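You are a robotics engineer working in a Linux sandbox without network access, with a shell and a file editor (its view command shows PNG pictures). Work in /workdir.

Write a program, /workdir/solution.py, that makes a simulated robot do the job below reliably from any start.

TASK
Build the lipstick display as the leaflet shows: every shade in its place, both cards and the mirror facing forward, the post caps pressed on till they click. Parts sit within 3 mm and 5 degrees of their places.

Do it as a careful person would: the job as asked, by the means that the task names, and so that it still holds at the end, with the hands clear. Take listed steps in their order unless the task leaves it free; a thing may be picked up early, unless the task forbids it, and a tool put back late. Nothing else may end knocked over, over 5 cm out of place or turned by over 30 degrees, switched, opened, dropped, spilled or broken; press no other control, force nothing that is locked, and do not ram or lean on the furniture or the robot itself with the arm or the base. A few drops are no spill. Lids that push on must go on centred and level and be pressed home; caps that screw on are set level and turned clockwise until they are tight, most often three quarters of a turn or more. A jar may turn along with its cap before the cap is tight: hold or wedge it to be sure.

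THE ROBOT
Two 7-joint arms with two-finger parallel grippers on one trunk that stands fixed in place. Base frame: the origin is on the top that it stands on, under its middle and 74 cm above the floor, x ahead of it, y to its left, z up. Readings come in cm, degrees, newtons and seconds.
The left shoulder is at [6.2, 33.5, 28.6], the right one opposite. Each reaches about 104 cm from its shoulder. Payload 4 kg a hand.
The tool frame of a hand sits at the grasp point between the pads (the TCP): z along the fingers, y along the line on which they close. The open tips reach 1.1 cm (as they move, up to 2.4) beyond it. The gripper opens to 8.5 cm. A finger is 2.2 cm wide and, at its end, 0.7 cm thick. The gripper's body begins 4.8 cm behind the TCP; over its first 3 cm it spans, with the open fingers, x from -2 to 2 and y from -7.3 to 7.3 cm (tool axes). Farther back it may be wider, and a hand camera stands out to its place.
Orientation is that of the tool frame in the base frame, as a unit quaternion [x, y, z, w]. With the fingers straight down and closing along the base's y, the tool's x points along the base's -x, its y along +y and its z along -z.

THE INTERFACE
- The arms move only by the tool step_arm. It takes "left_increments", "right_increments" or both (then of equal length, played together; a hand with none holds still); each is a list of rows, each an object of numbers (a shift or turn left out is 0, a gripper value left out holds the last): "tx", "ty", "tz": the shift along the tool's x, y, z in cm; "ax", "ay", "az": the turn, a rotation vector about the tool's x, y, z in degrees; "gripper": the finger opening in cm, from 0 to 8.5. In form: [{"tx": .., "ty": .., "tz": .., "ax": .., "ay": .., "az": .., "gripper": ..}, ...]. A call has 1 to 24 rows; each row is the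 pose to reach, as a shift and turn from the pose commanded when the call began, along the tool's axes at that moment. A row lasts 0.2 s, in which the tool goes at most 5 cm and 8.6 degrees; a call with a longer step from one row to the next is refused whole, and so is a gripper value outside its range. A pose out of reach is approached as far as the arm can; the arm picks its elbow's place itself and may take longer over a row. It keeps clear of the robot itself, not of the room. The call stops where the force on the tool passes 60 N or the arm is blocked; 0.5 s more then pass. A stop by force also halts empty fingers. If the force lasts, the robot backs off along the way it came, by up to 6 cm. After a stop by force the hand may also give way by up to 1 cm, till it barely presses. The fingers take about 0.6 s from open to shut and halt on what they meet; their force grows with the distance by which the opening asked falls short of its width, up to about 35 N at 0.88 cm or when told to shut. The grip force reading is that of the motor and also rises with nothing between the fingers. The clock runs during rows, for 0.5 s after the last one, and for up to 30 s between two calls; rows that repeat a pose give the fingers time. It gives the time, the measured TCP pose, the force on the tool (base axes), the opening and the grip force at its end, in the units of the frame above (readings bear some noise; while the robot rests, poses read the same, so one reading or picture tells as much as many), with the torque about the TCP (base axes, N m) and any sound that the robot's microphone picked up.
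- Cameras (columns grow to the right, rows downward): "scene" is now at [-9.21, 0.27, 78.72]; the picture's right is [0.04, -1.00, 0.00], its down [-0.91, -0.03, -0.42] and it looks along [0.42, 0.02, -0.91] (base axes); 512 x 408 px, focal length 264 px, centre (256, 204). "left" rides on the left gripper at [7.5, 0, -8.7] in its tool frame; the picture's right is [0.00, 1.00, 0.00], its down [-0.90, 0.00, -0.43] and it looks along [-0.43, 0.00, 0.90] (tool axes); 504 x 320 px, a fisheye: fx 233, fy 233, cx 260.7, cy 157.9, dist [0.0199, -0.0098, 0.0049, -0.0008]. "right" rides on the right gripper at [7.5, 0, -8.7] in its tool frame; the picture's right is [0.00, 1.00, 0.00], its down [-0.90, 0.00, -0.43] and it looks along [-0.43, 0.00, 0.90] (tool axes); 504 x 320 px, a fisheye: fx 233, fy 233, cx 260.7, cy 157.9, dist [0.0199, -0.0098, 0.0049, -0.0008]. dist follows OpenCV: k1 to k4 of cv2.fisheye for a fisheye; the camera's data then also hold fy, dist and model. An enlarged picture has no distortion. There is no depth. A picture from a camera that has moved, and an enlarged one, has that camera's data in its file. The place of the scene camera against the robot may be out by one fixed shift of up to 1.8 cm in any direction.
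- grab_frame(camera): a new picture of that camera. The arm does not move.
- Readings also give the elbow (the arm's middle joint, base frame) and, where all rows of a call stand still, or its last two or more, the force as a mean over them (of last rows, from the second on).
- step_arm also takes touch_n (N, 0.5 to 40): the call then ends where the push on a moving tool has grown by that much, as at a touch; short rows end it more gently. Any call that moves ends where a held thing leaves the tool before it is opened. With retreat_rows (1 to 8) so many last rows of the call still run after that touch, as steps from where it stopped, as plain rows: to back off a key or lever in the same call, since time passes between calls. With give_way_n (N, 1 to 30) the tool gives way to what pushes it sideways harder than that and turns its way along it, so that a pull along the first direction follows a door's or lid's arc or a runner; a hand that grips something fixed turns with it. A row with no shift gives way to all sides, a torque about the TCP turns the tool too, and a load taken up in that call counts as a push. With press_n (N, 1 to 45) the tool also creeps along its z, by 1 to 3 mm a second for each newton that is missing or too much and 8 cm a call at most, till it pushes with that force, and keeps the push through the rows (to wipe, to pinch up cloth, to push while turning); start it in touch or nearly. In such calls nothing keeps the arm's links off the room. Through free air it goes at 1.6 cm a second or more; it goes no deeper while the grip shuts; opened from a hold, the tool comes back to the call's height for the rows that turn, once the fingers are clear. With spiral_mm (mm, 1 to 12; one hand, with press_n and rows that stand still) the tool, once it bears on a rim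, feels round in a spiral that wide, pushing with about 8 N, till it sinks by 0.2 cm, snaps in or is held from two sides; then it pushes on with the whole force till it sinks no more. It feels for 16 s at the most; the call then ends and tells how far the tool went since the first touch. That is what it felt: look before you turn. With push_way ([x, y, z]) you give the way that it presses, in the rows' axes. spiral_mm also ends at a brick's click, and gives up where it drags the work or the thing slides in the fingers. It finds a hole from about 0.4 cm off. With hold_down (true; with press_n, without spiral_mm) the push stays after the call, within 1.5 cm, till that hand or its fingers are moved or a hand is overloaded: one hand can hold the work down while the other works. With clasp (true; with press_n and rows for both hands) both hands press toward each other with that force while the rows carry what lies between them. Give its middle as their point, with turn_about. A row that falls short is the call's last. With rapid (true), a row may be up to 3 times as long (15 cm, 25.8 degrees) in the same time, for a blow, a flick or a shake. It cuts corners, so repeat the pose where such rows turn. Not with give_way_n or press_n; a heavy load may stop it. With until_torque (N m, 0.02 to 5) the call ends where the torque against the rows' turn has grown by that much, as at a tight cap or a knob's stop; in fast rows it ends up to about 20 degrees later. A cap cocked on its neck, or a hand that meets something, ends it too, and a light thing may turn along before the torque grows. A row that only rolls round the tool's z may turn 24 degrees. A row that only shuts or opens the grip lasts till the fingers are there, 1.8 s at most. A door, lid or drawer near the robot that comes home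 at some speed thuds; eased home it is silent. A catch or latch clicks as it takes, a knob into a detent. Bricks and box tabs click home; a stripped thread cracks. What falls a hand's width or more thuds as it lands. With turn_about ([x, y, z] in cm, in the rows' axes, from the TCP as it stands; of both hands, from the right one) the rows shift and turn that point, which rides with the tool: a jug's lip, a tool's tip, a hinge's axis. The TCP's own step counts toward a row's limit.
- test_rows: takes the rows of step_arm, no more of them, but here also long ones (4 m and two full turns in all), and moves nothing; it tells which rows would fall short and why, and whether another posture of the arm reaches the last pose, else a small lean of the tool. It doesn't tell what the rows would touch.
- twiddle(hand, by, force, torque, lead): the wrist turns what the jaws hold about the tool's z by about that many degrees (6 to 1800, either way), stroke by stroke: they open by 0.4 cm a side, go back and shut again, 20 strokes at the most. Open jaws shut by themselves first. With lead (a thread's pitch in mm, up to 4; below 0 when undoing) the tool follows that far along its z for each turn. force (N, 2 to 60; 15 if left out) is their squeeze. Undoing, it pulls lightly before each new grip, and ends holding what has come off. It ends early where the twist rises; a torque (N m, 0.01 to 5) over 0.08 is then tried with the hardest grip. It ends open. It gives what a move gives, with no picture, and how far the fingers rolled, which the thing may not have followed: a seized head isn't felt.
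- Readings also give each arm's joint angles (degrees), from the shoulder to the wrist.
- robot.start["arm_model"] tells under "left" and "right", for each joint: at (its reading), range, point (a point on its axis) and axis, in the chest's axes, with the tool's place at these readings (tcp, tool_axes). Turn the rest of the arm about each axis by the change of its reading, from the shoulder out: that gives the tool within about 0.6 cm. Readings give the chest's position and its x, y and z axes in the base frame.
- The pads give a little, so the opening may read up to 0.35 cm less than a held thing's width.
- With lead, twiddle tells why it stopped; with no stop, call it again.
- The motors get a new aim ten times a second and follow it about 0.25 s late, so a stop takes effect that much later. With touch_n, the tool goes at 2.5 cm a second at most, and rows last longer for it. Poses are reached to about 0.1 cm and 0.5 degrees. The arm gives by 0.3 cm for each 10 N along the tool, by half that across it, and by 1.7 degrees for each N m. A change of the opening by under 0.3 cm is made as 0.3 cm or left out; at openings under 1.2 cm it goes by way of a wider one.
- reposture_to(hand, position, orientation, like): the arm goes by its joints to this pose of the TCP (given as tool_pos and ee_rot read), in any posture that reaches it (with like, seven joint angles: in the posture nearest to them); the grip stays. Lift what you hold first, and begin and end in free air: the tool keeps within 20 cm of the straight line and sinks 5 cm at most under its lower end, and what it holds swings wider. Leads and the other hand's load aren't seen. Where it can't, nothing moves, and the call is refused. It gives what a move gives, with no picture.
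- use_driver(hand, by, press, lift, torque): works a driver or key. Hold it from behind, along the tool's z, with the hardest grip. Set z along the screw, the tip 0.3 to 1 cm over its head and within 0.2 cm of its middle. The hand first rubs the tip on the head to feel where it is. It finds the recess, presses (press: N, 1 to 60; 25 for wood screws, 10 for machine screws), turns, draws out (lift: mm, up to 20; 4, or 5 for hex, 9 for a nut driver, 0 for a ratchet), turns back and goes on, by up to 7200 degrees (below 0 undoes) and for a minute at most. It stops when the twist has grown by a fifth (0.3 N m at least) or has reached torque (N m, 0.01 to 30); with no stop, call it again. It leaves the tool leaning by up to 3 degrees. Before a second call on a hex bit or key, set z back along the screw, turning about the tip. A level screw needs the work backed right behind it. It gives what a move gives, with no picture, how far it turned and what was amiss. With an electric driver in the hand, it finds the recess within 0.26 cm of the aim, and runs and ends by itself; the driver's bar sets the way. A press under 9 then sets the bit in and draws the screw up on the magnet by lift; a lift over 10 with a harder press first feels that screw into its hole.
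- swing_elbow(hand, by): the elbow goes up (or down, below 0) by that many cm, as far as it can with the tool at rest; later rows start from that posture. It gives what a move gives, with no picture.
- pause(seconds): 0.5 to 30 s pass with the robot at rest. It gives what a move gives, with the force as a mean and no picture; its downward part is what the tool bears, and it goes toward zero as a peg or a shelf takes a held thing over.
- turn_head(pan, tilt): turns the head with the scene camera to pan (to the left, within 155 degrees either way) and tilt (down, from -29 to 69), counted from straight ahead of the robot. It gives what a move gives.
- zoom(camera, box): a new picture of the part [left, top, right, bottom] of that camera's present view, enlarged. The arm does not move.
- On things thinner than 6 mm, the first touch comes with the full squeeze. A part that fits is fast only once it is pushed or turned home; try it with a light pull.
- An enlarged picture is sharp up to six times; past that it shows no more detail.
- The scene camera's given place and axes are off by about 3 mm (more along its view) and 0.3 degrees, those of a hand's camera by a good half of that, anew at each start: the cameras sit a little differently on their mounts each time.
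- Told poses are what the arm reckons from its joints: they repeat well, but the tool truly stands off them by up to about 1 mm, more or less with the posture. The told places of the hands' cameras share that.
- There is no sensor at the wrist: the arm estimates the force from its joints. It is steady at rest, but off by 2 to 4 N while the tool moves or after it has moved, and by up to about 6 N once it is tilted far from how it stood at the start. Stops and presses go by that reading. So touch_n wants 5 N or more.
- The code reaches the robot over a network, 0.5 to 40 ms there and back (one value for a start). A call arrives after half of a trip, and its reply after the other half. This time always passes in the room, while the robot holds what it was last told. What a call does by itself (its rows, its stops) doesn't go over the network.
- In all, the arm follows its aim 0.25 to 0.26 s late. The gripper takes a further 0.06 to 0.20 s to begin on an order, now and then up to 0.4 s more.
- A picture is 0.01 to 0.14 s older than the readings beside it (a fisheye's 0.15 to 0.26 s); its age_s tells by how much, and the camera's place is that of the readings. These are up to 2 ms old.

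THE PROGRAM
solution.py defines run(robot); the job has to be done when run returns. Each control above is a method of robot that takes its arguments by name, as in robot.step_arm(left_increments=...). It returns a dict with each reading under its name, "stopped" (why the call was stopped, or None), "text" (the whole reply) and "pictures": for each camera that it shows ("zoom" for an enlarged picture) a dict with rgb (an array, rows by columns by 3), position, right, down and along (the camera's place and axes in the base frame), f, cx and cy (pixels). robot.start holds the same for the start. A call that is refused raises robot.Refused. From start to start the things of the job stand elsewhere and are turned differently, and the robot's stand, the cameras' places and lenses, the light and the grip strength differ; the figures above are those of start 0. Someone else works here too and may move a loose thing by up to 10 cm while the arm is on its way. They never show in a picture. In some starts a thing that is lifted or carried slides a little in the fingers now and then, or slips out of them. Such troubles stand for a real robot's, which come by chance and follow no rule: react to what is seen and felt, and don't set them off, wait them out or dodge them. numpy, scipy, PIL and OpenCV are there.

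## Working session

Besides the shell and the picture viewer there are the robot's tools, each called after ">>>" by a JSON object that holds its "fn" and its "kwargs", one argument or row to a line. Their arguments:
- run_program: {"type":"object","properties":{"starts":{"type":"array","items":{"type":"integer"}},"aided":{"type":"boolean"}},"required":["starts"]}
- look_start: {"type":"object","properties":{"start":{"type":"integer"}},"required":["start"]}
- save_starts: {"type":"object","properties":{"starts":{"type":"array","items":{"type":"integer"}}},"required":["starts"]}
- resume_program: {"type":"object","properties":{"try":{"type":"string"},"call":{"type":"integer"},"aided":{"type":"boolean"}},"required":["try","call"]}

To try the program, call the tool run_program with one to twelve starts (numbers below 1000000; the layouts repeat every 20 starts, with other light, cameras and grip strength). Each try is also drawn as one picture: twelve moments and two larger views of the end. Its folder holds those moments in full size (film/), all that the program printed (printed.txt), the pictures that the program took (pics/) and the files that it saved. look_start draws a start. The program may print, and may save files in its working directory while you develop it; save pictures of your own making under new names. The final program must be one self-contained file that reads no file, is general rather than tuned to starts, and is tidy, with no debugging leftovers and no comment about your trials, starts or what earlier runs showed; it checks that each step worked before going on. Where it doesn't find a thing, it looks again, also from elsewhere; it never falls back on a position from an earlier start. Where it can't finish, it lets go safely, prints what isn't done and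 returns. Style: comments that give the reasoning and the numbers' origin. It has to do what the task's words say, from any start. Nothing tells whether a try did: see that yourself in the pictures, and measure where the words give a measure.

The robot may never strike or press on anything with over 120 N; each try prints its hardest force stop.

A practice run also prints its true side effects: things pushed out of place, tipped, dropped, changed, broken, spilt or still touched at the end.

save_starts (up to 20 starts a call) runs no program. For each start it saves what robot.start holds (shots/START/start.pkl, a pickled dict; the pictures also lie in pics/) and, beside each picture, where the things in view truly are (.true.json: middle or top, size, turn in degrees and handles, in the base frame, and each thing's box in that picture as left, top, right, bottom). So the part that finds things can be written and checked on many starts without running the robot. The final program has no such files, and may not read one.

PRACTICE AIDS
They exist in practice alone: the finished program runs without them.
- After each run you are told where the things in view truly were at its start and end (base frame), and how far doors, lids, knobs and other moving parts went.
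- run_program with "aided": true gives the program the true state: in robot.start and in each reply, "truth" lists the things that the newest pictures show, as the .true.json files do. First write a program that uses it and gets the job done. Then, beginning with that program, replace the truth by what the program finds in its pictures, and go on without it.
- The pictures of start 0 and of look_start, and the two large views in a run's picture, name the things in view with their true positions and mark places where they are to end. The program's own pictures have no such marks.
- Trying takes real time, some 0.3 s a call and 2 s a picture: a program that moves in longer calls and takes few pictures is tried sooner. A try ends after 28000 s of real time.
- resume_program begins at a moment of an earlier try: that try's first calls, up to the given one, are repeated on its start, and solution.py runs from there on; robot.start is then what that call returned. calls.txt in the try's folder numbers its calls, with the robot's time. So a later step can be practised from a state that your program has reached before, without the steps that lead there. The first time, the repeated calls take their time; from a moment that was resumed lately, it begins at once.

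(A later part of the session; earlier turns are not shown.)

```bash
cd /workdir && ls && wc -l src/*.py dev/*.py && cat src/a_head.py src/b_view.py src/c_arm.py
```

```text
__pycache__
dev
pics
runs
shots
solution.py
src
start0
tmp
    89 src/a_head.py
    77 src/b_view.py
   162 src/c_arm.py
   103 src/d_shapes.py
   216 src/e_parts.py
    99 src/f_fit.py
    86 src/g_search.py
   125 src/h_plan.py
   220 src/i_scene.py
   185 src/j_handler.py
    85 src/k_job.py
    93 dev/base.py
    44 dev/bundle.py
    57 dev/cal1.py
    10 dev/col1.py
    27 dev/col2.py
    35 dev/collect.py
    14 dev/det1.py
    14 dev/det2.py
    27 dev/det3.py
    59 dev/dry.py
    15 dev/gaps.py
    14 dev/leaf1.py
    17 dev/meas1.py
    42 dev/meas2.py
    34 dev/meas3.py
    39 dev/measure_run.py
    14 dev/mont.py
    84 dev/spy.py
    17 dev/sum.py
    43 dev/sv.py
     8 dev/t1.py
    30 dev/t2.py
    19 dev/t3.py
    31 dev/t_plan.py
    26 dev/tools.py
    14 dev/vf.py
  2274 total
"""Builds the lipstick display in the order of its leaflet.

Lengths are in cm, angles in degrees, forces in newtons; places are in the robot's base frame unless said otherwise.
"""
import itertools
from dataclasses import dataclass, replace
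from functools import cached_property, lru_cache

import cv2
import numpy as np
from scipy.optimize import least_squares, linear_sum_assignment
from scipy.spatial.transform import Rotation

UP = np.array([0.0, 0.0, 1.0])


class Trouble(Exception):
    """A step did not work; the text says what was seen or felt."""


class Lost(Trouble):
    """A thing is not where it should be."""


# ---------------------------------------------------------------------------------------------------------------------
# Poses, as 4 x 4 matrices
# ---------------------------------------------------------------------------------------------------------------------

def pose(place=(0, 0, 0), axes=None):
    result = np.eye(4)
    result[:3, 3] = place
    if axes is not None:
        result[:3, :3] = axes
    return result


def shift(x=0.0, y=0.0, z=0.0):
    return pose((x, y, z))


def turn(x=0.0, y=0.0, z=0.0):
    """The turn by the rotation vector (x, y, z)."""
    return pose(axes=cv2.Rodrigues(np.radians([float(x), float(y), float(z)]))[0])


def turn_of(frame):
    return Rotation.from_matrix(frame[:3, :3]).as_rotvec(degrees=True)


def inverse(frame):
    return pose(-frame[:3, :3].T @ frame[:3, 3], frame[:3, :3].T)


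def carry(frame, points):
    return np.asarray(points, float) @ frame[:3, :3].T + frame[:3, 3]


def yaw_of(frame):
    """The heading of a frame, told by its y axis: that one stays level when a hand pitches."""
    return np.degrees(np.arctan2(-frame[0, 1], frame[1, 1]))


def tilt_of(frame):
    return np.degrees(np.arccos(np.clip(frame[2, 2], -1, 1)))


def wrap(angle, period=360.0):
    return (angle + period / 2) % period - period / 2


def norm(vectors):
    return np.sqrt(np.einsum("...i,...i", vectors, vectors))


def unit(vectors):
    return vectors / np.maximum(norm(vectors), 1e-9)[..., None]


def fingers_down(yaw=0.0, pitch=0.0):
    """A hand's turn. At yaw 0 its camera is on the robot's side; with pitch above 0 it leans to its camera's side."""
    return turn(z=yaw) @ turn(y=180 - pitch)


def between(start, end, share):
    """The pose that lies this share of the straight way from start to end."""
    result = start @ turn(*turn_of(inverse(start) @ end) * share)
    result[:3, 3] = start[:3, 3] + (end[:3, 3] - start[:3, 3]) * share
    return result



# ---------------------------------------------------------------------------------------------------------------------
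# Pictures
# ---------------------------------------------------------------------------------------------------------------------

# The hand camera in the tool frame, from the robot's description; its axes are the picture's right, down and along.
CAMERA_MOUNT = pose((7.5, 0, -8.7), np.array([[0, -0.9028, -0.43], [1, 0, 0], [0, -0.43, 0.9028]]))


def camera_pose(picture):
    """The camera's pose as a picture tells it, with the rounded axes made square again."""
    left, _, right = np.linalg.svd(np.array([picture["right"], picture["down"], picture["along"]], float).T)
    return pose(picture["position"], left @ right)


def fisheye_pixels(lens, points):
    """Where points, given in the camera's frame, lie in the plain picture of a hand camera."""
    aside = np.hypot(points[:, 0], points[:, 1]) + 1e-9
    angle = np.arctan2(aside, points[:, 2])
    radius = lens["f"] * angle * (1 + sum(k * angle ** (2 * i + 2) for i, k in enumerate(lens.get("dist", ()))))
    return points[:, :2] * (radius / aside)[:, None] + (lens["cx"], lens["cy"])


def sample(image, pixels):
    """The image's values at a table (rows by columns by 2) of pixels."""
    return cv2.remap(image, pixels.astype(np.float32), None, cv2.INTER_LINEAR, borderMode=cv2.BORDER_REPLICATE)


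class View:
    """An enlarged picture (these have no distortion) with the poses of its camera and of the hand."""

    def __init__(self, picture, camera, hand, opening):
        self.rgb = np.asarray(picture["rgb"], np.uint8)
        self.focal = picture["f"]
        # Pixel centres lie at half numbers in the camera's data and at whole ones in an array.
        self.middle = np.array([picture["cx"], picture["cy"]]) - 0.5
        self.camera, self.hand, self.opening = camera, hand, opening
        self.likenesses = {}

    @property
    def eye(self):
        return self.camera[:3, 3]

    @cached_property
    def smooth(self):
        """The picture with less grain, and with its dark parts stretched so that edges show on the black base."""
        return cv2.GaussianBlur(np.sqrt(self.rgb.astype(np.float32) + 5), (0, 0), 1.0)

    @cached_property
    def grain(self):
        """The slope from which on a change in the smooth picture is more likely an edge than grain or shade."""
        return 0.06 + 2 * np.median(norm(np.diff(self.smooth[::4], axis=1)))

    @cached_property
    def fingers(self):
        return placed(finger_solids(self.opening, 0.1), self.hand)

    @cached_property
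    def weight(self):
        """How much each pixel counts: the steeper it looks down the more, and not at all where a finger is."""
        rays = np.dstack([*(np.indices(self.rgb.shape[:2])[::-1] - self.middle[:, None, None]) / self.focal,
                          np.ones(self.rgb.shape[:2])])
        weight = np.clip(-unit(rays) @ self.camera[2, :3], 0, 1).astype(np.float32) ** 2
        for solid in self.fingers:
            corners = solid.skin(100)
            if carry(inverse(self.camera), corners)[:, 2].min() > 1:
                cv2.fillConvexPoly(weight, cv2.convexHull(self.pixels(corners).astype(np.int32)), 0)
        return weight

    def pixels(self, points, camera=None):
        camera = self.camera if camera is None else camera
        local = (np.asarray(points, float) - camera[:3, 3]) @ camera[:3, :3]
        return self.middle + self.focal * local[..., :2] / np.maximum(local[..., 2:], 1e-3)

    def holds(self, pixels, border=2):
        return np.all((pixels >= border) & (pixels < np.array(self.rgb.shape[1::-1]) - 1 - border), axis=-1)

# ---------------------------------------------------------------------------------------------------------------------
# An arm
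# ---------------------------------------------------------------------------------------------------------------------

WIDE = 8.5
ROW_KEYS = ("tx", "ty", "tz", "ax", "ay", "az")
ROWS_A_CALL = 24
# Link lengths, from the joint axes in arm_model.
UPPER_ARM, FOREARM, WRIST_TO_TCP = 42.08, 31.43, 30.95
REACH = UPPER_ARM + FOREARM - 3.5       # nearer to straight, the elbow has to move fast


def wrist_of(hand):
    return hand[:3, 3] - WRIST_TO_TCP * hand[:3, 2]


class Arm:
    """Moves one hand by poses in the base frame and takes its pictures."""

    def __init__(self, robot, side):
        self.robot, self.side = robot, side
        self.lens = robot.start["pictures"][side]
        model = robot.start["arm_model"][side]
        self.shoulder = np.array(robot.start["chest position"]) + (*model["point"][0][:2], model["point"][1][2])
        self.sign = 1 if side == "left" else -1
        self.mount = CAMERA_MOUNT       # where the camera truly sits; calibrate() finds it
        self.offset = np.zeros(3)       # from the places that this arm tells to the frame that both arms share
        self.bias = np.zeros(3)         # from the told TCP to the TCP that the told camera place stands for
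        self.clicks = 0                 # how many clicks were heard while it moved
        self.note(robot.start)
        self.aim = self.pose            # the commanded pose: rows run along its axes

    def note(self, reply):
        self.reply = reply
        self.clicks += reply["text"].count("snap")
        self.told = pose(self.reading("tool_pos"), Rotation.from_quat(self.reading("ee_rot")).as_matrix())
        return reply

    def reading(self, name):
        return np.array(self.reply[f"{self.side}_{name}"], float)

    @property
    def pose(self):
        return shift(*self.offset + self.bias) @ self.told

    @property
    def width(self):
        return float(self.reading("grip_width"))

    def call(self, name, **arguments):
        try:
            return getattr(self.robot, name)(**arguments)
        except self.robot.Refused as refusal:
            raise Trouble(f"{name} was refused: {refusal}") from None

    def rest(self, seconds=0.5):
        return self.note(self.call("pause", seconds=seconds))

    def rows(self, poses, start, grip=None):
        """Rows that take the hand from start through the poses. They count from the commanded pose, so the small gap
        between that and the measured pose is made up for."""
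        result, turned = [], np.zeros(3)
        for goal in poses:
            short = turn_of(inverse(start) @ goal)      # past half a turn, the long way round is the one that is meant
            turned = min((short + laps * 360 * unit(short) for laps in (0, -1, 1)), key=lambda way: norm(way - turned))
            numbers = np.r_[self.aim[:3, :3].T @ (goal[:3, 3] - start[:3, 3]), turned]
            result.append(dict(zip(ROW_KEYS, map(float, numbers)), **({} if grip is None else {"gripper": grip})))
        return result

    def follow(self, way, step=4.0, grip=None, **options):
        """Runs straight from pose to pose in rows of at most step cm and 8 degrees; returns the last reply."""
        start, poses = self.pose, []
        for last, goal in zip([start] + list(way), way):
            count = max(norm(goal[:3, 3] - last[:3, 3]) / step, norm(turn_of(inverse(last) @ goal)) / 8, 1)
            count = int(np.ceil(count - 1e-6))
            poses += [between(last, goal, (i + 1) / count) for i in range(count)]
        for first in range(0, len(poses), ROWS_A_CALL):
            batch = poses[first:first + ROWS_A_CALL]
            rows = self.rows(batch, start, grip)
            self.note(self.call("step_arm", **{f"{self.side}_increments": rows}, **options))
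            self.aim = self.aim @ inverse(start) @ batch[-1]
            if norm(turn_of(inverse(self.aim) @ self.pose)) > 1.0:      # twice what the arm's accuracy explains
                self.aim = self.pose
            if self.reply["stopped"]:
                break
            start = batch[-1]
        return self.reply

    def squeeze(self, opening):
        return self.follow([self.pose], grip=opening)

    def press(self, force, rows=8, **options):
        """Pushes straight down with this force for some rows of 0.2 s."""
        still = {f"{self.side}_increments": [{"tx": 0.0}] * rows}
        self.note(self.call("step_arm", **still, press_n=force, push_way=list(map(float, -UP @ self.aim[:3, :3])), **options))

    def reaches(self, way):
        """Whether the robot says that the hand can pass through these poses from where it stands."""
        answer = self.call("test_rows", **{f"{self.side}_increments": self.rows(way, self.pose)})
        return "fall short" not in answer["text"]

    def headroom(self, hand):
        """How far the hand can rise from this pose before the arm is nearly straight."""
        to_wrist = wrist_of(hand) - self.shoulder
        return np.sqrt(max((REACH - 0.5) ** 2 - norm(to_wrist[:2]) ** 2, 0)) - to_wrist[2]

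    def wrist_turn(self, hand):
        """How far the last joint stands from the middle of its range with the elbow up; None if out of reach."""
        to_wrist = wrist_of(hand) - self.shoulder
        reach = norm(to_wrist)
        if not 25.3 < reach < REACH or norm(to_wrist[:2]) < 10:    # the elbow's limit of 145 degrees leaves 24.3 cm
            return None
        along, aside = unit(to_wrist), unit(np.cross(UP, to_wrist))
        cosine = (UPPER_ARM ** 2 + reach ** 2 - FOREARM ** 2) / (2 * UPPER_ARM * reach)
        forearm = unit(to_wrist - UPPER_ARM * (cosine * along + np.sqrt(1 - cosine ** 2) * np.cross(along, aside)))
        hinge = np.cross(forearm, hand[:3, 2])
        # A wrist that is nearly straight has to spin for a small lean, and it bends by 117 degrees at the most.
        if hinge @ aside < 0.15 or forearm @ hand[:3, 2] < np.cos(np.radians(110)):
            return None
        return np.degrees(np.arctan2(hinge @ hand[:3, 0], -hinge @ hand[:3, 1]))

    def swing(self, start, goal):
        """Poses that lead round the shoulder from start to goal and keep the last joint inside its range."""
        def polar(hand, wrist_turn):
            place, wrist = hand[:3, 3] - self.shoulder, wrist_of(hand) - self.shoulder
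            bearing = np.degrees(np.arctan2(place[1], place[0]))
            yaw = bearing + wrap(np.degrees(np.arctan2(wrist[1], wrist[0])) - bearing) + 180 + wrist_turn
            yaw += wrap(yaw_of(hand) - yaw)
            return np.r_[bearing, norm(place[:2]), hand[2, 3], yaw, turn_of(inverse(fingers_down(yaw)) @ hand)]

        here = norm(start[:2, 3] - self.pose[:2, 3]) < 1 and norm(turn_of(inverse(start) @ self.pose)) < 5
        first = polar(start, -self.sign * self.reading("joint angles")[6] if here else self.wrist_turn(start) or 0)
        change = polar(goal, self.wrist_turn(goal) or 0) - first
        length = norm([np.radians(change[0]) * (first[1] + max(change[1], 0)), change[1], change[2]])
        count = int(max(length / 3.8, norm(change[3:]) / 7.5)) + 1
        return [shift(*self.shoulder[:2]) @ turn(z=bearing) @ shift(radius, 0, z) @ fingers_down(yaw - bearing) @ turn(*lean)
                for bearing, radius, z, yaw, *lean in first + np.outer(np.arange(1, count + 1) / count, change)]

    def look(self, points):
        """An enlarged picture that holds the points, as far as the camera sees them."""
        pixels = fisheye_pixels(self.lens, carry(inverse(self.pose @ self.mount), points))
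        low, high = pixels.min(0), pixels.max(0)
        return self.zoom(*low, *high)

    def look_round(self):
        """Two enlarged pictures that together show what lies under and beside the camera."""
        return [self.zoom(80, 2, 272, 192), self.zoom(249, 2, 441, 192)]

    def zoom(self, *box):
        size = np.array(self.lens["rgb"].shape[1::-1])
        low, high = np.clip(box[:2], 0, size), np.clip(box[2:], 0, size)
        half = np.maximum(high - low, size[0] / 6) / 2      # more than six times shows no more detail
        middle = np.clip((low + high) / 2, half, size - half)
        box = [int(round(edge)) for edge in (*middle - half, *middle + half)]
        picture = self.call("zoom", camera=self.side, box=box)["pictures"]["zoom"]
        # The camera's data have more digits than the tool's reading, so the hand's pose is taken from them.
        told = camera_pose(picture) @ inverse(CAMERA_MOUNT)
        self.bias = told[:3, 3] - self.told[:3, 3]
        self.told[:3, :3] = told[:3, :3]
        return View(picture, self.pose @ self.mount, self.pose, self.width)
```

```bash
cd /workdir && cat src/d_shapes.py src/e_parts.py
```

```text
# ---------------------------------------------------------------------------------------------------------------------
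# Shapes: every thing is a few boxes, drums and balls. They serve both to find it in a picture and to keep clear of it.
# ---------------------------------------------------------------------------------------------------------------------

@dataclass
class Solid:
    shape: str              # "box", "drum" or "ball"; one of no height is a mere outline, such as the rim of a hole
    frame: np.ndarray       # its middle and axes in the frame of its thing
    half: np.ndarray
    sharp: bool = True      # whether its edges are known well enough to go by
    bevel: float = 0.0      # the radius to which a box's edges are rounded

    def gaps(self, points):
        """How far the points lie outside it (below 0: inside)."""
        local = np.abs(carry(inverse(self.frame), points))
        if self.shape == "ball":
            return norm(local) - self.half[0]
        over = local - self.half
        if self.shape == "drum":
            over = np.stack([norm(local[..., :2]) - self.half[0], over[..., 2]], -1)
        return norm(np.maximum(over, 0)) + np.minimum(over.max(-1), 0)

    def hides(self, points, eye):
        """Which points it hides from the eye. It is taken a little thinner, so that it does not hide its own edges."""
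        half = self.half - 0.04 - 0.3 * self.bevel
        if half.min() <= 0:
            return np.zeros(len(points), bool)
        start = carry(inverse(self.frame), points)
        way = carry(inverse(self.frame), eye) - start + 1e-9
        ends = np.sort([(-half - start) / way, (half - start) / way], axis=0)
        enter, leave = ends[0].max(-1), ends[1].min(-1)
        if self.shape != "box":
            axes = slice(0, 3 if self.shape == "ball" else 2)
            square = (way[:, axes] ** 2).sum(-1)
            middle = -(start * way)[:, axes].sum(-1) / square
            chord = middle ** 2 - ((start[:, axes] ** 2).sum(-1) - half[0] ** 2) / square
            chord = np.sign(chord) * np.sqrt(np.abs(chord))
            enter, leave = np.maximum(enter, middle - chord), np.minimum(leave, middle + chord)
        return np.maximum(enter, 0) < np.minimum(leave, 1)

    def edges(self, eye):
        """Points on the edges that face the eye, and the direction of the edge at each."""
        eye, half, axes, found = carry(inverse(self.frame), eye), self.half, np.eye(3), []

        def line(middle, axis):
            reach = max(half[axis] - 0.15, half[axis] / 3)      # corners are rounded off
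            steps = np.linspace(-reach, reach, 8 if reach < 3 else 16)
            found.append((middle + steps[:, None] * axes[axis], np.tile(axes[axis], (len(steps), 1))))

        angles = np.radians(np.arange(0, 360, 12))
        ring = np.c_[np.cos(angles), np.sin(angles), 0 * angles]
        levels = (1, -1) if half[2] else (1,)
        if self.shape == "box":
            for axis in range(3 if half[2] else 2):
                one, two = (other for other in range(3) if other != axis)
                for a, b in itertools.product((1, -1), levels if two == 2 else (1, -1)):
                    faces = int(a * eye[one] > half[one]) + int(b * eye[two] > half[two])
                    outward = a * axes[one] + b * axes[two]
                    core = outward * (half - self.bevel)
                    if faces == 1:      # an outline lies where the line of sight grazes the rounding
                        graze = np.cross(axes[axis], eye - core)
                        outward = graze * np.sign(graze @ outward)
                    if faces:
                        line(core + self.bevel * unit(outward), axis)
        elif self.shape == "drum":
            for level in levels:
                seen = (ring @ eye > half[0]) | (level * eye[2] > half[2])
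                found.append((half[0] * ring[seen] + level * half[2] * UP, np.cross(UP, ring[seen])))
            if half[2] and norm(eye[:2]) > half[0]:
                for side in (1, -1):
                    angle = np.arctan2(eye[1], eye[0]) + side * np.arccos(half[0] / norm(eye[:2]))
                    line(half[0] * np.array([np.cos(angle), np.sin(angle), 0]), 2)
        else:
            toward, share = unit(eye), half[0] / norm(eye)
            across = unit(np.cross(toward, (0.6, 0.8, 0)))
            ring = ring @ np.array([across, np.cross(toward, across), toward])
            found.append((half[0] * (share * toward + np.sqrt(1 - share ** 2) * ring), np.cross(toward, ring)))
        points, ways = (np.vstack([np.zeros((0, 3))] + [pair[i] for pair in found]) for i in (0, 1))
        return carry(self.frame, points), ways @ self.frame[:3, :3].T

    def skin(self, spacing):
        """Points all over its surface."""
        steps = [np.linspace(-1, 1, int(np.ceil(2 * half / spacing)) + 1 + (self.shape != "box")) for half in self.half]
        grid = np.array(list(itertools.product(*steps)))
        grid = grid[np.abs(grid).max(-1) == 1]
        if self.shape != "box":
            axes = slice(0, 3 if self.shape == "ball" else 2)
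            grid[:, axes] = unit(grid[:, axes]) * np.abs(grid[:, axes]).max(-1, keepdims=True)
        return carry(self.frame, grid * self.half)


def box(depth, width, low, high, x=0.0, y=0.0, sharp=True, bevel=0.0):
    return Solid("box", shift(x, y, (low + high) / 2), np.array([depth, width, high - low]) / 2, sharp, bevel)


def drum(diameter, low, high, x=0.0, y=0.0, sharp=True):
    return Solid("drum", shift(x, y, (low + high) / 2), np.array([diameter, diameter, high - low]) / 2, sharp)


def placed(solids, frame):
    return [Solid(solid.shape, frame @ solid.frame, solid.half, solid.sharp, solid.bevel) for solid in solids]


def finger_reach(opening):
    """How far the fingertips reach beyond the TCP: they swing on links of 5.75 cm, from 1.1 cm when open to 2.4."""
    return np.sqrt(5.75 ** 2 - (3.7 - (8.54 - opening) / 2) ** 2) - 3.3


@lru_cache
def finger_solids(opening, grown=0.0):
    """The fingers and the body between them in the tool frame, as measured in pictures that the other hand took."""
    tip, inner = finger_reach(opening), opening / 2
    solids = [box(3.8, 8.4, -9.7, -4.8)]
    for side in (1, -1):
        solids += [box(2.2, 0.7, tip - 0.7, tip, y=side * (inner + 0.35)),
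                   box(2.2, 1.35, tip - 4.4, tip - 0.7, y=side * (inner + 0.675)),
                   box(2.8, 2.4, tip - 5.6, tip - 4.3, y=side * (inner + 1.5))]
        # Each finger's two links, as bars between their joints.
        for depth, *joints in ((2.8, (inner + 2.4, tip - 5.1), (6.05, -7.3)),
                               (3.8, (inner + 0.7, tip - 4.6), (1.3, -6.7))):
            start, end = (np.array([0, side * y, z]) for y, z in joints)
            lean = np.degrees(np.arctan2(start[1] - end[1], end[2] - start[2]))
            solids.append(Solid("box", shift(*(start + end) / 2) @ turn(x=lean),
                                np.array([depth / 2, 0.6, norm(end - start) / 2 + 0.45])))
    return [Solid(solid.shape, solid.frame, solid.half + grown) for solid in solids]


def hand_solids(opening):
    """The fingers, the wrist, a counterweight and the two cameras."""
    return finger_solids(opening) + [drum(7.5, -13, -9.7), drum(9.2, -31, -13), box(2.5, 2.6, -12, -8, x=-4.25),
                                     box(6.1, 2.6, -12.5, -9, x=6.75), box(4.1, 9.2, -18, -13, x=5.75)]


# ---------------------------------------------------------------------------------------------------------------------
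# The things of the job, as measured in enlarged pictures. A thing's frame lies at the middle of its foot, with z up
# and its face toward -x.
# ---------------------------------------------------------------------------------------------------------------------

# Red, green and blue as shares of those of the bare table.
COLOURS = {"red": (0.99, 0.30, 0.32), "orange": (1.2, 0.57, 0.46), "pink": (1.18, 0.74, 0.95),
           "purple": (0.5, 0.33, 0.48), "beige": (1.03, 0.76, 0.64), "brown": (0.56, 0.39, 0.34),
           "gold": (1.1, 0.92, 0.55), "rose": (1.11, 0.92, 0.96), "wood": (0.72, 0.6, 0.45)}
# The shades from left to right, as the leaflet's view from above shows them.
LIPSTICK_SHADES = ("red", "orange", "pink", "purple", "beige", "brown")
GLOSS_SHADES = ("pink", "orange", "red", "purple")

BASE_TOP, SOCKET_TOP, RACK_TOP, RACK_FLOOR = 2.6, 3.8, 2.3, 0.5
RINGS = [(-4.2, 9 - 3.6 * i) for i in range(6)]
SOCKETS = [(6.2, 11.5), (6.2, -11.5)]
RISER_PLACE, POT_PLACE, MIRROR_PLACE, STRIP_PLACE = (1, 0), (0, 12.8), (0, -12.8), (-7.3, 0)
RISER_HOLES = [(0, 6 - 4 * i) for i in range(4)]
RACK_PLACES = [(0, 8.5), (0, 2.5), (0, -7), (4.3, 0), (-4.3, 0)]     # the posts, mirror, header card and shade strip
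RISER_TOP, POST_TOP, HEADER_HEIGHT, CAP_TOP = 4.4, 16.0, 7.0, 2.3
FLOOR, GROOVE, PEG = 0.8, 7.2, 0.8


@dataclass
class Patch:
    """Points of a thing that show a colour, or with wanted=False points beside it that show any other."""
    colour: str
    points: np.ndarray
    wanted: bool = True


@dataclass
class Grasp:
    hand: np.ndarray        # the tool's pose in the thing's frame
    width: float
    cost: float


@dataclass(eq=False)
class Thing:
    name: str
    solids: list
    patches: list = ()
    grasps: list = ()
    period: float = 360.0       # the turn about z after which it has the same shape; 0 if it is round
    slack: tuple = (1.3, 4)     # how much sliding and swinging between the pads to look for in a picture
    pose: np.ndarray = None     # None till it is found

    @cached_property
    def skin(self):
        spacing = 0.5 if max(solid.half.max() for solid in self.solids) < 20 else 1.5
        return np.vstack([solid.skin(spacing) for solid in self.solids if solid.half.all()])

    @cached_property
    def corners(self):
        return lattice(*zip(self.skin.min(0), self.skin.max(0)))

    def spins(self, step=15):
        """The turns that make no difference to how it is held or placed."""
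        return [turn(z=yaw) for yaw in range(0, 360, {0: step, 180: 180}.get(self.period, 360))]


def circle(radius, z, x=0.0, y=0.0, count=12):
    angles = np.arange(count) * 2 * np.pi / count
    return np.c_[x + radius * np.cos(angles), y + radius * np.sin(angles), np.full(count, z)]


def lattice(xs, ys, zs):
    return np.array(list(itertools.product(xs, ys, zs)), float)


def grasps(width, yaws, heights, pitches=(0, 10, -10, 20, -20, 30, -30, 40, 50), offset=0.0):
    """Grasps from above with the fingertips at one of the heights (the first holds best), upright or leaning about
    the middle of the pads' last 1.8 cm. offset moves the hand along the thing toward its camera's side."""
    return sorted((Grasp(shift(z=height + 0.9) @ turn(z=yaw) @ shift(x=-offset) @ fingers_down(0, pitch)
                         @ shift(z=0.9 - finger_reach(width)), width, abs(pitch) / 15 + 0.5 * rank)
                   for yaw in yaws for rank, height in enumerate(heights) for pitch in pitches),
                  key=lambda grasp: grasp.cost)


def lipstick(shade):
    """A tube with a chamfered top; the four outlines are the edges of its gold band and its label."""
    return Thing(f"{shade} lipstick", [drum(2.08, 0.1, 7.04), drum(1.93, 7.04, 7.2, sharp=False), drum(1.78, 7.2, 7.2)] +
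                 [drum(2.08, z, z) for z in (2.96, 3.27, 3.55, 4.65)],
                 [Patch(shade, circle(0.35, 7.2, count=6)), Patch(shade, circle(0.8, 7.2)),
                  Patch(shade, circle(1.45, 7.2), False), Patch(shade, circle(2.2, 7.2), False),
                  Patch("gold", circle(0.85, 7.8), False)],
                 grasps(2.1, [0], (5.0, 5.7)), 0)


def gloss(shade):
    return Thing(f"{shade} gloss",
                 [box(1.9, 1.9, 0, 5.28, bevel=0.18), box(1.9, 1.9, 5.2, 7.8, bevel=0.18), drum(1.4, 7.8, 7.8)],
                 [Patch(shade, circle(0.35, 7.8, count=6)), Patch("gold", lattice((-0.7, 0.7), (-0.7, 0.7), [7.8])),
                  Patch(shade, circle(1.1, 7.8), False)],
                 grasps(1.9, (0, 90, 180, 270), (5.7, 6.3)), 90)


def cap():
    return Thing("post cap", [drum(2.4, 0, 1.1, sharp=False), drum(2.4, 0, 0), Solid("ball", shift(z=1.1), np.full(3, 1.2))],
                 [Patch("dark", circle(0.7, 1.3, count=8)), Patch("bare", circle(2.2, 1.3)),
                  Patch("dark", circle(2.2, 1.3), False)],
                 grasps(2.4, [0], [0.25], [0]) + grasps(2.4, [0], [0.65], (20, -20, 30, 40, 50)), 0, (1.0, 0))


def pot():
    return Thing("wand pot", [drum(3.62, 0, 5.4), drum(3.3, 5.4, 5.4), drum(2.9, 5.4, 6.8, sharp=False)],
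                 [Patch("speckled", circle(0.4, 6.0, count=6)), Patch("speckled", circle(1.0, 6.0)),
                  Patch("bare", circle(2.6, 5.3)), Patch("speckled", circle(2.9, 5.3), False),
                  Patch("tinted", circle(1.0, 6.0), False)],
                 grasps(3.6, [0], (3.0, 3.6)), 0)


def riser():
    holes = [y for _, y in RISER_HOLES]
    return Thing("gloss riser", [box(4, 17, 0, RISER_TOP)] + [box(2.04, 2.04, RISER_TOP, RISER_TOP, y=y) for y in holes],
                 [Patch("rose", lattice([x], range(-8, 9, 2), [RISER_TOP])) for x in (-1.5, 1.5)] +
                 [Patch("rose", lattice((-1, 0, 1), [y], [RISER_TOP])) for y in (-7.8, 0, 7.8)] +
                 [Patch("rose", lattice((-0.5, 0.5), holes, [RISER_TOP]), False),
                  Patch("rose", lattice((-2.6, 2.6), range(-8, 9, 2), [RISER_TOP]), False)],
                 grasps(4.0, (90, 270), [2.7]), 180)


def post():
    """Its groove is on its -y side."""
    return Thing("post", [box(2, 2.41, 0, POST_TOP, bevel=0.16), drum(0.69, POST_TOP, 16.7), drum(0.56, 16.78, 16.78),
                          box(0.5, 0.66, POST_TOP, POST_TOP, y=-0.86)],
                 grasps=grasps(2.0, (90, 270), [13.0]))


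def card(name, length, height, overlap):
    """The hand's camera sees a held card edge-on. With the card's end 1 cm beyond the camera, the end of its top edge
    stands out as one clean outline; its height and slope do not show."""
    return Thing(name, [box(0.3, length, 0, height)], slack=(0, 0),
                 grasps=grasps(0.3, (90, 270), [height - overlap], (0, -10, -20), length / 2 - 8.5) +
                 grasps(0.3, (90, 270), [height - overlap], [8], length / 2 - 9.1))


def mirror():
    return Thing("mirror", [box(0.8, 1.38, 0, 6.3), Solid("drum", shift(z=9.2) @ turn(y=90), np.array([2.97, 2.97, 0.4]))],
                 grasps=grasps(0.8, (90, 270), (9.3, 10.0), (0, 10, 20, 30, 40, -10, -20, -30)))


def base():
    solids = [box(17, 32, 0, BASE_TOP), box(4.16, 17.16, BASE_TOP, BASE_TOP, *RISER_PLACE),
              box(0.42, 21.8, BASE_TOP, BASE_TOP, *STRIP_PLACE), drum(3.76, BASE_TOP, BASE_TOP, *POT_PLACE),
              box(0.9, 1.5, BASE_TOP, BASE_TOP, *MIRROR_PLACE)]
    solids += [drum(diameter, BASE_TOP, BASE_TOP, *place) for place in RINGS for diameter in (2.96, 2.38)]
    for place in SOCKETS:
        solids += [box(3.32, 3.72, BASE_TOP, SOCKET_TOP, *place), box(2.12, 2.52, SOCKET_TOP, SOCKET_TOP, *place)]
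    rings = np.vstack([circle(1.34, BASE_TOP, *place) for place in RINGS])
    beyond = np.vstack([circle(1.34, BASE_TOP, -4.2, y) for y in (12.6, -12.6)])
    return Thing("base", solids, [Patch("tinted", rings[i:i + 24]) for i in (0, 24, 48)] +
                 [Patch("tinted", np.vstack([circle(0.6, BASE_TOP, *place, 4) for place in RINGS]), False),
                  Patch("tinted", beyond, False),
                  Patch("dark", lattice((-8, -6.4, -2, 4, 7.5), (-15, -7.2, 0, 7.2, 15), [BASE_TOP]))])


def rack():
    beside = [lattice((-7, 7), range(-12, 13, 4), [RACK_TOP]), lattice(range(-4, 5, 2), (-14, 14), [RACK_TOP])]
    return Thing("rack", [box(11, 25, 0, RACK_TOP)],
                 [Patch("wood", lattice((-5, -2.5, 2.5, 5), ys, [RACK_TOP])) for ys in ((-12, -11), (-4, 4), (11, 12))]
                 + [Patch("wood", np.vstack(beside), False)])


def leaflet():
    """An A3 sheet on a stand, leaning back by 30 degrees. The black view from above, low on its right, marks it."""
    def on_sheet(ys, zs):
        return carry(turn(y=30), lattice([0], ys, zs))

    across = (-19, -16, -13.4, -11, -7.8)
    return Thing("leaflet", placed([box(2.4, 44, -1, 30.7, x=0.4)], turn(y=30)),
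                 [Patch("dark", on_sheet(across, (1.75, 7.5))), Patch("dark", on_sheet((-18.8, -7.8), (2.9, 4.6, 6.35))),
                  Patch("dark", on_sheet((-3, -1, 1, 3), (2.3, 2.9))),
                  Patch("dark", on_sheet((-20.3, -6.2), (1.75, 4.6, 7.5)), False),
                  Patch("dark", on_sheet(across, (0.6, 10.4)), False)])


def robot_body(arms):
    """The arms' columns and the mast of the head, with 0.5 cm to spare."""
    columns = [drum(width, low, high, *arm.shoulder[:2]) for arm in arms
               for width, low, high in ((10.4, 0, 19), (14, 19, 36))]
    pole = Solid("drum", shift(-7.5, 0, 41.5) @ turn(y=-13.4), np.array([2.5, 2.5, 33]))
    return Thing("robot", columns + [drum(11, 0, 4.5), box(19, 6, 0, 11, x=-2), pole], pose=np.eye(4))
```

```bash
cd /workdir && cat src/f_fit.py src/g_search.py src/h_plan.py
```

```text
# ---------------------------------------------------------------------------------------------------------------------
# Fitting a shape to the edges in pictures
# ---------------------------------------------------------------------------------------------------------------------

def moved(frame, change):
    """The frame after a small change: a shift (first three numbers) and a turn along its own axes."""
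    return frame @ shift(*change[:3]) @ turn(*change[3:])


class Edges:
    """The edges of a shape that one view should show, and how sharply the picture changes to either side of them."""
    STEP = 0.5      # pixels between two samples across an edge

    def __init__(self, view, solids, frame, reach, screens=()):
        eye = carry(inverse(frame), view.eye)
        points, ways = map(np.vstack, zip(*(solid.edges(eye) for solid in solids if solid.sharp)))
        world = carry(frame, points)
        pixels = view.pixels(world)
        along = view.pixels(carry(frame, points + 0.01 * ways)) - pixels
        scale = view.focal / norm(world - view.eye)     # pixels in a cm
        keep = view.holds(pixels, 6) & (norm(along) > 0.002 * scale)        # an edge seen end-on tells nothing
        for solid in placed(solids, frame) + view.fingers + list(screens):
            keep[keep] = ~solid.hides(world[keep], view.eye)
        self.view, self.points, self.pixels, self.scale = view, points[keep], pixels[keep], scale[keep]
        along = unit(along[keep])
        self.across = along[:, ::-1] * (1, -1)
        half = int(reach * scale.mean() / self.STEP) + 6
        self.steps = np.arange(-half, half + 1) * self.STEP
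        self.slope = np.zeros((len(self.points), len(self.steps)))
        if len(self.points):
            spots = self.pixels[:, None] + self.steps[:, None] * self.across[:, None]
            profile = np.mean([sample(view.smooth, spots + tap * along[:, None]) for tap in (-3, -1.5, 0, 1.5, 3)], 0)
            self.slope[:, 1:-1] = norm(profile[:, 2:] - profile[:, :-2])
        # Weak and strong edges count nearly alike: gloss makes some very strong, and shade hides others.
        crest = cv2.dilate(self.slope, np.ones((1, 3))) == self.slope if len(self.points) else False
        self.crests = np.where(crest, self.slope ** 2 / (self.slope ** 2 + view.grain ** 2), 0)

    def offsets(self, frame, camera=None):
        """How far across themselves the edges move in the picture when the shape takes this pose."""
        return ((self.view.pixels(carry(frame, self.points), camera) - self.pixels) * self.across).sum(-1)

    def match(self, frame, window):
        """Takes for each point the best edge within about window cm of where this pose puts it."""
        spread = np.maximum(window * self.scale, 1.2)[:, None]
        worth = self.crests * np.exp(-0.5 * ((self.steps - self.offsets(frame)[:, None]) / spread) ** 2)
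        rows, best = np.arange(len(worth)), np.clip(worth.argmax(1), 1, len(self.steps) - 2)
        before, at, after = (self.slope[rows, best + i] for i in (-1, 0, 1))
        vertex = np.clip((after - before) / (2 * np.maximum(2 * at - before - after, 1e-9)), -1, 1)
        self.found, self.worth = self.steps[best] + self.STEP * vertex, worth[rows, best]

    def misses(self, frame, camera=None):
        """The matched edges' distances from the shape at this pose, in cm."""
        return (self.offsets(frame, camera) - self.found) / self.scale * np.sqrt(self.worth)


def fit(solids, frame, views, reach, screens=()):
    """The pose near frame at which the solids' edges lie best on those of the views, and the share of edges found.

    reach tells for each shift and turn along the frame's axes how far off the pose may be; 0 holds it fixed."""
    reach, first = np.array(reach, float), frame
    free = np.flatnonzero(reach)

    def changed(numbers):
        change = np.zeros(6)
        change[free] = numbers
        return moved(first, change)

    size = max(norm(solid.frame[:3, 3]) + norm(solid.half) for solid in solids)
    span = min(norm(reach[:3]) + np.radians(norm(reach[3:])) * size, 1.5)
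    seen = [edges for edges in (Edges(view, solids, frame, span, screens) for view in views) if len(edges.points)]
    if not seen:
        return frame, 0.0
    # First a search over the whole reach, with the edges' motion taken as linear, in rounds that narrow it down.
    rates = [np.array([edges.offsets(changed(step * 0.1)) * 10 for step in np.diag(reach[free])]) for edges in seen]
    count = max(int(6000 ** (1 / len(free))) // 2, 2)
    grid = np.array(list(itertools.product(np.linspace(-1, 1, 2 * min(count, 15) + 1), repeat=len(free))))
    numbers = np.zeros(len(free))
    for share in (1, 0.3):
        trials, score = numbers + share * grid, 0
        for edges, rate in zip(seen, rates):
            blur = max(share * np.abs(rate).max(0).mean() / count / edges.STEP / 2, 2)
            worth = cv2.GaussianBlur(edges.crests, (0, 1), blur) * blur
            spots = np.clip((trials @ rate - edges.steps[0]) / edges.STEP + 0.5, 0, len(edges.steps) - 1).astype(int)
            score = score + worth[np.arange(len(worth)), spots].sum(1)
        numbers = trials[np.argmax(score * (1 - 0.03 * (trials ** 2).sum(1)))]
    numbers = numbers * reach[free]
    for window in (0.06, 0.04, 0.03):
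        frame = changed(numbers)
        seen = [edges for edges in (Edges(view, solids, frame, 0.2, screens) for view in views) if len(edges.points)]
        if not seen:
            return first, 0.0
        for edges in seen:
            edges.match(frame, window)
        numbers = least_squares(
            lambda x: np.concatenate([edges.misses(changed(x)) for edges in seen] + [0.02 * x / reach[free]]),
            numbers, loss="soft_l1", f_scale=0.015, x_scale=reach[free]).x
    return changed(numbers), float(np.concatenate([edges.worth for edges in seen]).mean())


# ---------------------------------------------------------------------------------------------------------------------
# Searching the table by colour
# ---------------------------------------------------------------------------------------------------------------------

def table_colour(view):
    """The bare table's colour in a view: that of the lighter ones among its nearly grey pixels."""
    rgb = view.rgb[::6, ::6].reshape(-1, 3) + 4.0
    red, blue = np.log(rgb[:, 0] / rgb[:, 1]), np.log(rgb[:, 2] / rgb[:, 1])
    grey = rgb[(np.abs(red) < 0.25) & (np.abs(blue + 0.08) < 0.28)]
    grey = grey if len(grey) > 50 else rgb
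    low, high = np.percentile(grey[:, 1], (50, 90))
    return np.median(grey[(grey[:, 1] >= low) & (grey[:, 1] <= high)], axis=0) - 4


def likeness(view, colour):
    """How well each pixel fits a colour, from 0 to 1. Light and gloss change a colour's hue least."""
    if colour not in view.likenesses:
        rgb = cv2.GaussianBlur((view.rgb / table_colour(view)).astype(np.float32), (0, 0), 0.7)
        light = rgb.max(-1) + 0.02
        tint = (rgb[..., ::2] - rgb[..., 1:2]) / light[..., None]
        if colour == "dark":
            misfit = (light / 0.25) ** 2 + (norm(tint) * light / 0.05) ** 2
        elif colour == "bare":
            misfit = (np.log(light / 0.95) / 0.2) ** 2 + (norm(tint) / 0.04) ** 2
        elif colour == "tinted":
            misfit = (0.3 / (norm(tint) + 1e-3)) ** 2
        elif colour == "speckled":
            blur = 0.3 * view.focal / view.eye[2]       # the wands' tips are 0.3 cm thick
            spread = cv2.GaussianBlur(np.abs(light - cv2.GaussianBlur(light, (0, 0), blur)), (0, 0), blur)
            misfit = (0.16 / (spread + 1e-3)) ** 2 + (norm(cv2.GaussianBlur(tint, (0, 0), blur)) / 0.1) ** 2
        else:
            model = np.array(COLOURS[colour])
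            aim = (model[::2] - model[1]) / model.max()
            strength, hue = norm(aim), unit(aim)
            misfit = ((tint @ hue - strength) / (0.02 + 0.15 * strength)) ** 2 + (np.log(light / model.max()) / 0.2) ** 2 \
                + (tint @ (hue[1], -hue[0]) / (0.07 if colour in ("gold", "wood") else 0.03)) ** 2
        view.likenesses[colour] = (255 / (1 + (misfit / 4) ** 2)).astype(np.uint8)       # bytes, to save memory
    return view.likenesses[colour] / np.float32(255)


class Chart:
    """What several views show at a given height over a part of the table, laid over one another."""
    CELL = 0.2

    def __init__(self, views, low, high):
        self.views, self.low, self.layers = views, np.array(low[:2], float), {}
        self.shape = tuple(np.ceil((np.array(high[:2]) - self.low) / self.CELL).astype(int))
        self.places = self.low + self.CELL * np.stack(np.indices(self.shape), -1)

    def layer(self, colour, height):
        if (colour, height) not in self.layers:
            total = np.zeros(self.shape + (2,), np.float32)
            for view in self.views:
                lens = np.array([[view.focal, 0, view.middle[0]], [0, view.focal, view.middle[1]], [0, 0, 1]])
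                cells = np.array([[0, self.CELL, self.low[0]], [self.CELL, 0, self.low[1]], [0, 0, height], [0, 0, 1]])
                image = np.dstack([likeness(view, colour), np.ones_like(view.weight)]) * view.weight[..., None]
                total += cv2.warpPerspective(image, lens @ inverse(view.camera)[:3] @ cells, self.shape[::-1],
                                             flags=cv2.INTER_LINEAR | cv2.WARP_INVERSE_MAP)
            self.layers[colour, height] = total[..., 0] / (total[..., 1] + 0.05)
        return self.layers[colour, height]

    def score(self, patches, stance):
        """For each cell, how well a thing that stood there, turned like stance, would explain the colours."""
        result = np.ones(self.shape, np.float32)
        for patch in patches:
            mean = np.zeros(self.shape, np.float32)
            for x, y, z in carry(stance, patch.points):
                step = np.array([[1, 0, y / self.CELL], [0, 1, x / self.CELL]])
                mean += cv2.warpAffine(self.layer(patch.colour, round(z * 5) / 5), step, self.shape[::-1],
                                       flags=cv2.INTER_NEAREST | cv2.WARP_INVERSE_MAP) / len(patch.points)
            result *= mean if patch.wanted else 1 - mean
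        return np.maximum(result, 0) ** (1 / sum(patch.wanted for patch in patches))

    def search(self, thing, stances, taken=(), count=1):
        """The likeliest poses of a thing, each with its score, outside the solids that are taken."""
        scores = np.array([self.score(thing.patches, stance) for stance in stances])
        best, found = scores.max(0), []
        while len(found) < count and best.max() > 0:
            cell = np.unravel_index(best.argmax(), self.shape)
            guess = shift(*self.places[cell]) @ stances[scores[(slice(None), *cell)].argmax()]
            if all(solid.gaps(carry(guess, thing.solids[0].frame[:3, 3])) > 0.5 for solid in taken):
                found.append((float(best[cell]), guess))
            best[norm(self.places - self.places[cell]) < 2] = 0
        return found


# ---------------------------------------------------------------------------------------------------------------------
# Choosing arm, grasp and way
# ---------------------------------------------------------------------------------------------------------------------

LET_GO = 0.6        # the fingers open by this much more than a thing's width to let go of it
OVER_PARTS = 9.5    # whatever travels stays above this height: the tallest loose part is 7.8 cm


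def cloud_of(things):
    return np.vstack([carry(thing.pose, thing.skin) for thing in things if thing.pose is not None])


def lowest(solids, hand):
    return min(frame[2, 3] - np.abs(frame[2, :3]) @ solid.half for solid in solids for frame in [hand @ solid.frame])


def clearance(solids, hand, cloud, enough=1.0):
    """The gap between solids that ride on the hand and the cloud's points, or enough if it is wider."""
    if lowest(solids, hand) < 0.1:
        return -1.0
    frames = np.array([hand @ solid.frame for solid in solids])
    extents = np.einsum("nij,nj->ni", np.abs(frames[:, :3, :3]), [solid.half for solid in solids]) + enough
    lows, highs = frames[:, :3, 3] - extents, frames[:, :3, 3] + extents

    def within(points, low, high):
        for axis in (2, 1, 0):
            points = points[(points[:, axis] > low[axis]) & (points[:, axis] < high[axis])]
        return points

    cloud = within(cloud, lows.min(0), highs.max(0))
    for solid, low, high in zip(solids, lows, highs):
        near = within(cloud, low, high)
        if len(near) and enough > 0:
            enough = min(enough, solid.gaps(carry(inverse(hand), near)).min())
    return enough


def strain(arm, hand, opening, cloud, limit=np.inf):
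    """How awkward a pose is for an arm, by its posture and the room around the hand; infinite if over the limit."""
    cost = norm(hand[:2, 3] - arm.shoulder[:2]) / 50
    for rise in (0, 4, 8):
        wrist_turn = arm.wrist_turn(shift(z=rise) @ hand) if cost < limit else None
        if wrist_turn is None or abs(wrist_turn) > 165:
            return np.inf
        cost += (wrist_turn / 350) ** 2
    gap = 1.0
    for rise in (0, 3, 6):
        gap = clearance(hand_solids(opening), shift(z=rise) @ hand, cloud, gap)
        if gap < 0.12 or cost + 6 * (1 - gap) ** 2 > limit:
            return np.inf
    return cost + 6 * (1 - gap) ** 2


@dataclass
class Plan:
    arm: Arm
    grasp: Grasp
    spin: np.ndarray        # the thing's turn about its own axis that the grasp counts from
    opening: float
    place: np.ndarray       # where the thing, so turned, is to be let go
    cost: float


def plan_move(arms, thing, place, cloud, barred=()):
    """The least awkward way to take a thing and bring it to a place, or None. barred lists arms with poses that they
    have turned out not to reach."""
    def rate(hand, opening, limit):
        if any(other is arm and norm((wrist_of(hand) - wrist_of(bad))[:2]) < 3 for other, bad in barred):
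            return np.inf
        return strain(arm, hand, opening, cloud, limit)

    best = Plan(None, None, None, 0, None, np.inf)
    for grasp, arm in itertools.product(thing.grasps, arms):
        put, goal = best.cost - grasp.cost - 0.4, None      # no way of taking it costs less than 0.4
        for spin in thing.spins() if put > 0 else ():
            cost = rate(place @ spin @ grasp.hand, grasp.width + LET_GO, put)
            put, goal = (cost, place @ spin) if cost < put else (put, goal)
        for (extra, toll), spin in itertools.product(((2.0, 0), (1.1, 1.0)), thing.spins() if goal is not None else ()):
            cost = grasp.cost + put + toll
            cost += rate(thing.pose @ spin @ grasp.hand, grasp.width + extra, best.cost - cost)
            if cost < best.cost:
                best = Plan(arm, grasp, spin, grasp.width + extra, goal, cost)
    return best if best.arm else None


def arch(arm, start, goal, solids, cloud):
    """Straight up and round the shoulder to a pose over the goal, as low as leaves 2 cm all round; or None."""
    def raised(hand, height, most=np.inf):
        return shift(z=min(max(height - hand[2, 3], 0), arm.headroom(hand), most)) @ hand

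    def free(hand):
        return arm.wrist_turn(hand) is not None and lowest(solids, hand) > OVER_PARTS and \
            clearance(solids, hand, cloud, 2.1) > 2

    for height in range(int(min(start[2, 3], goal[2, 3])), 48):
        first, last = raised(start, height), raised(goal, height)
        if free(last) and clearance(solids, first, cloud, 2.1) > 2:
            way = arm.swing(first, last)
            way = [raised(hand, height, 3 * min(i + 1, len(way) - 1 - i)) for i, hand in enumerate(way)]
            if all(map(free, way)):
                return [first] + way
    return None


def sidesteps(arm, hand, solids, cloud):
    """No step; then, for a pose that may be hemmed in, a rise over the parts and the level step that gains most room."""
    yield []
    over = shift(z=max(OVER_PARTS + 0.5 - lowest(solids, hand), 0)) @ hand
    steps = [shift(*step) @ over for step in circle(8, 0)]
    steps = [step for step in steps if arm.wrist_turn(step) is not None and
             all(clearance(solids, between(over, step, share), cloud) > 0.1 for share in (0, 0.25, 0.5, 0.75))]
    if steps:
        yield [over, max(steps, key=lambda step: min(clearance(solids, shift(z=rise) @ step, cloud, 8) for rise in (0, 8)))]


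def plan_way(arm, start, goal, solids, cloud):
    """Poses that lead from start to a pose over the goal; None if there is no way."""
    for out in sidesteps(arm, start, solids, cloud):
        for back in sidesteps(arm, goal, solids, cloud):
            way = arch(arm, ([start] + out)[-1], ([goal] + back)[-1], solids, cloud)
            if way:
                return out + way + back[::-1]
    return None
```

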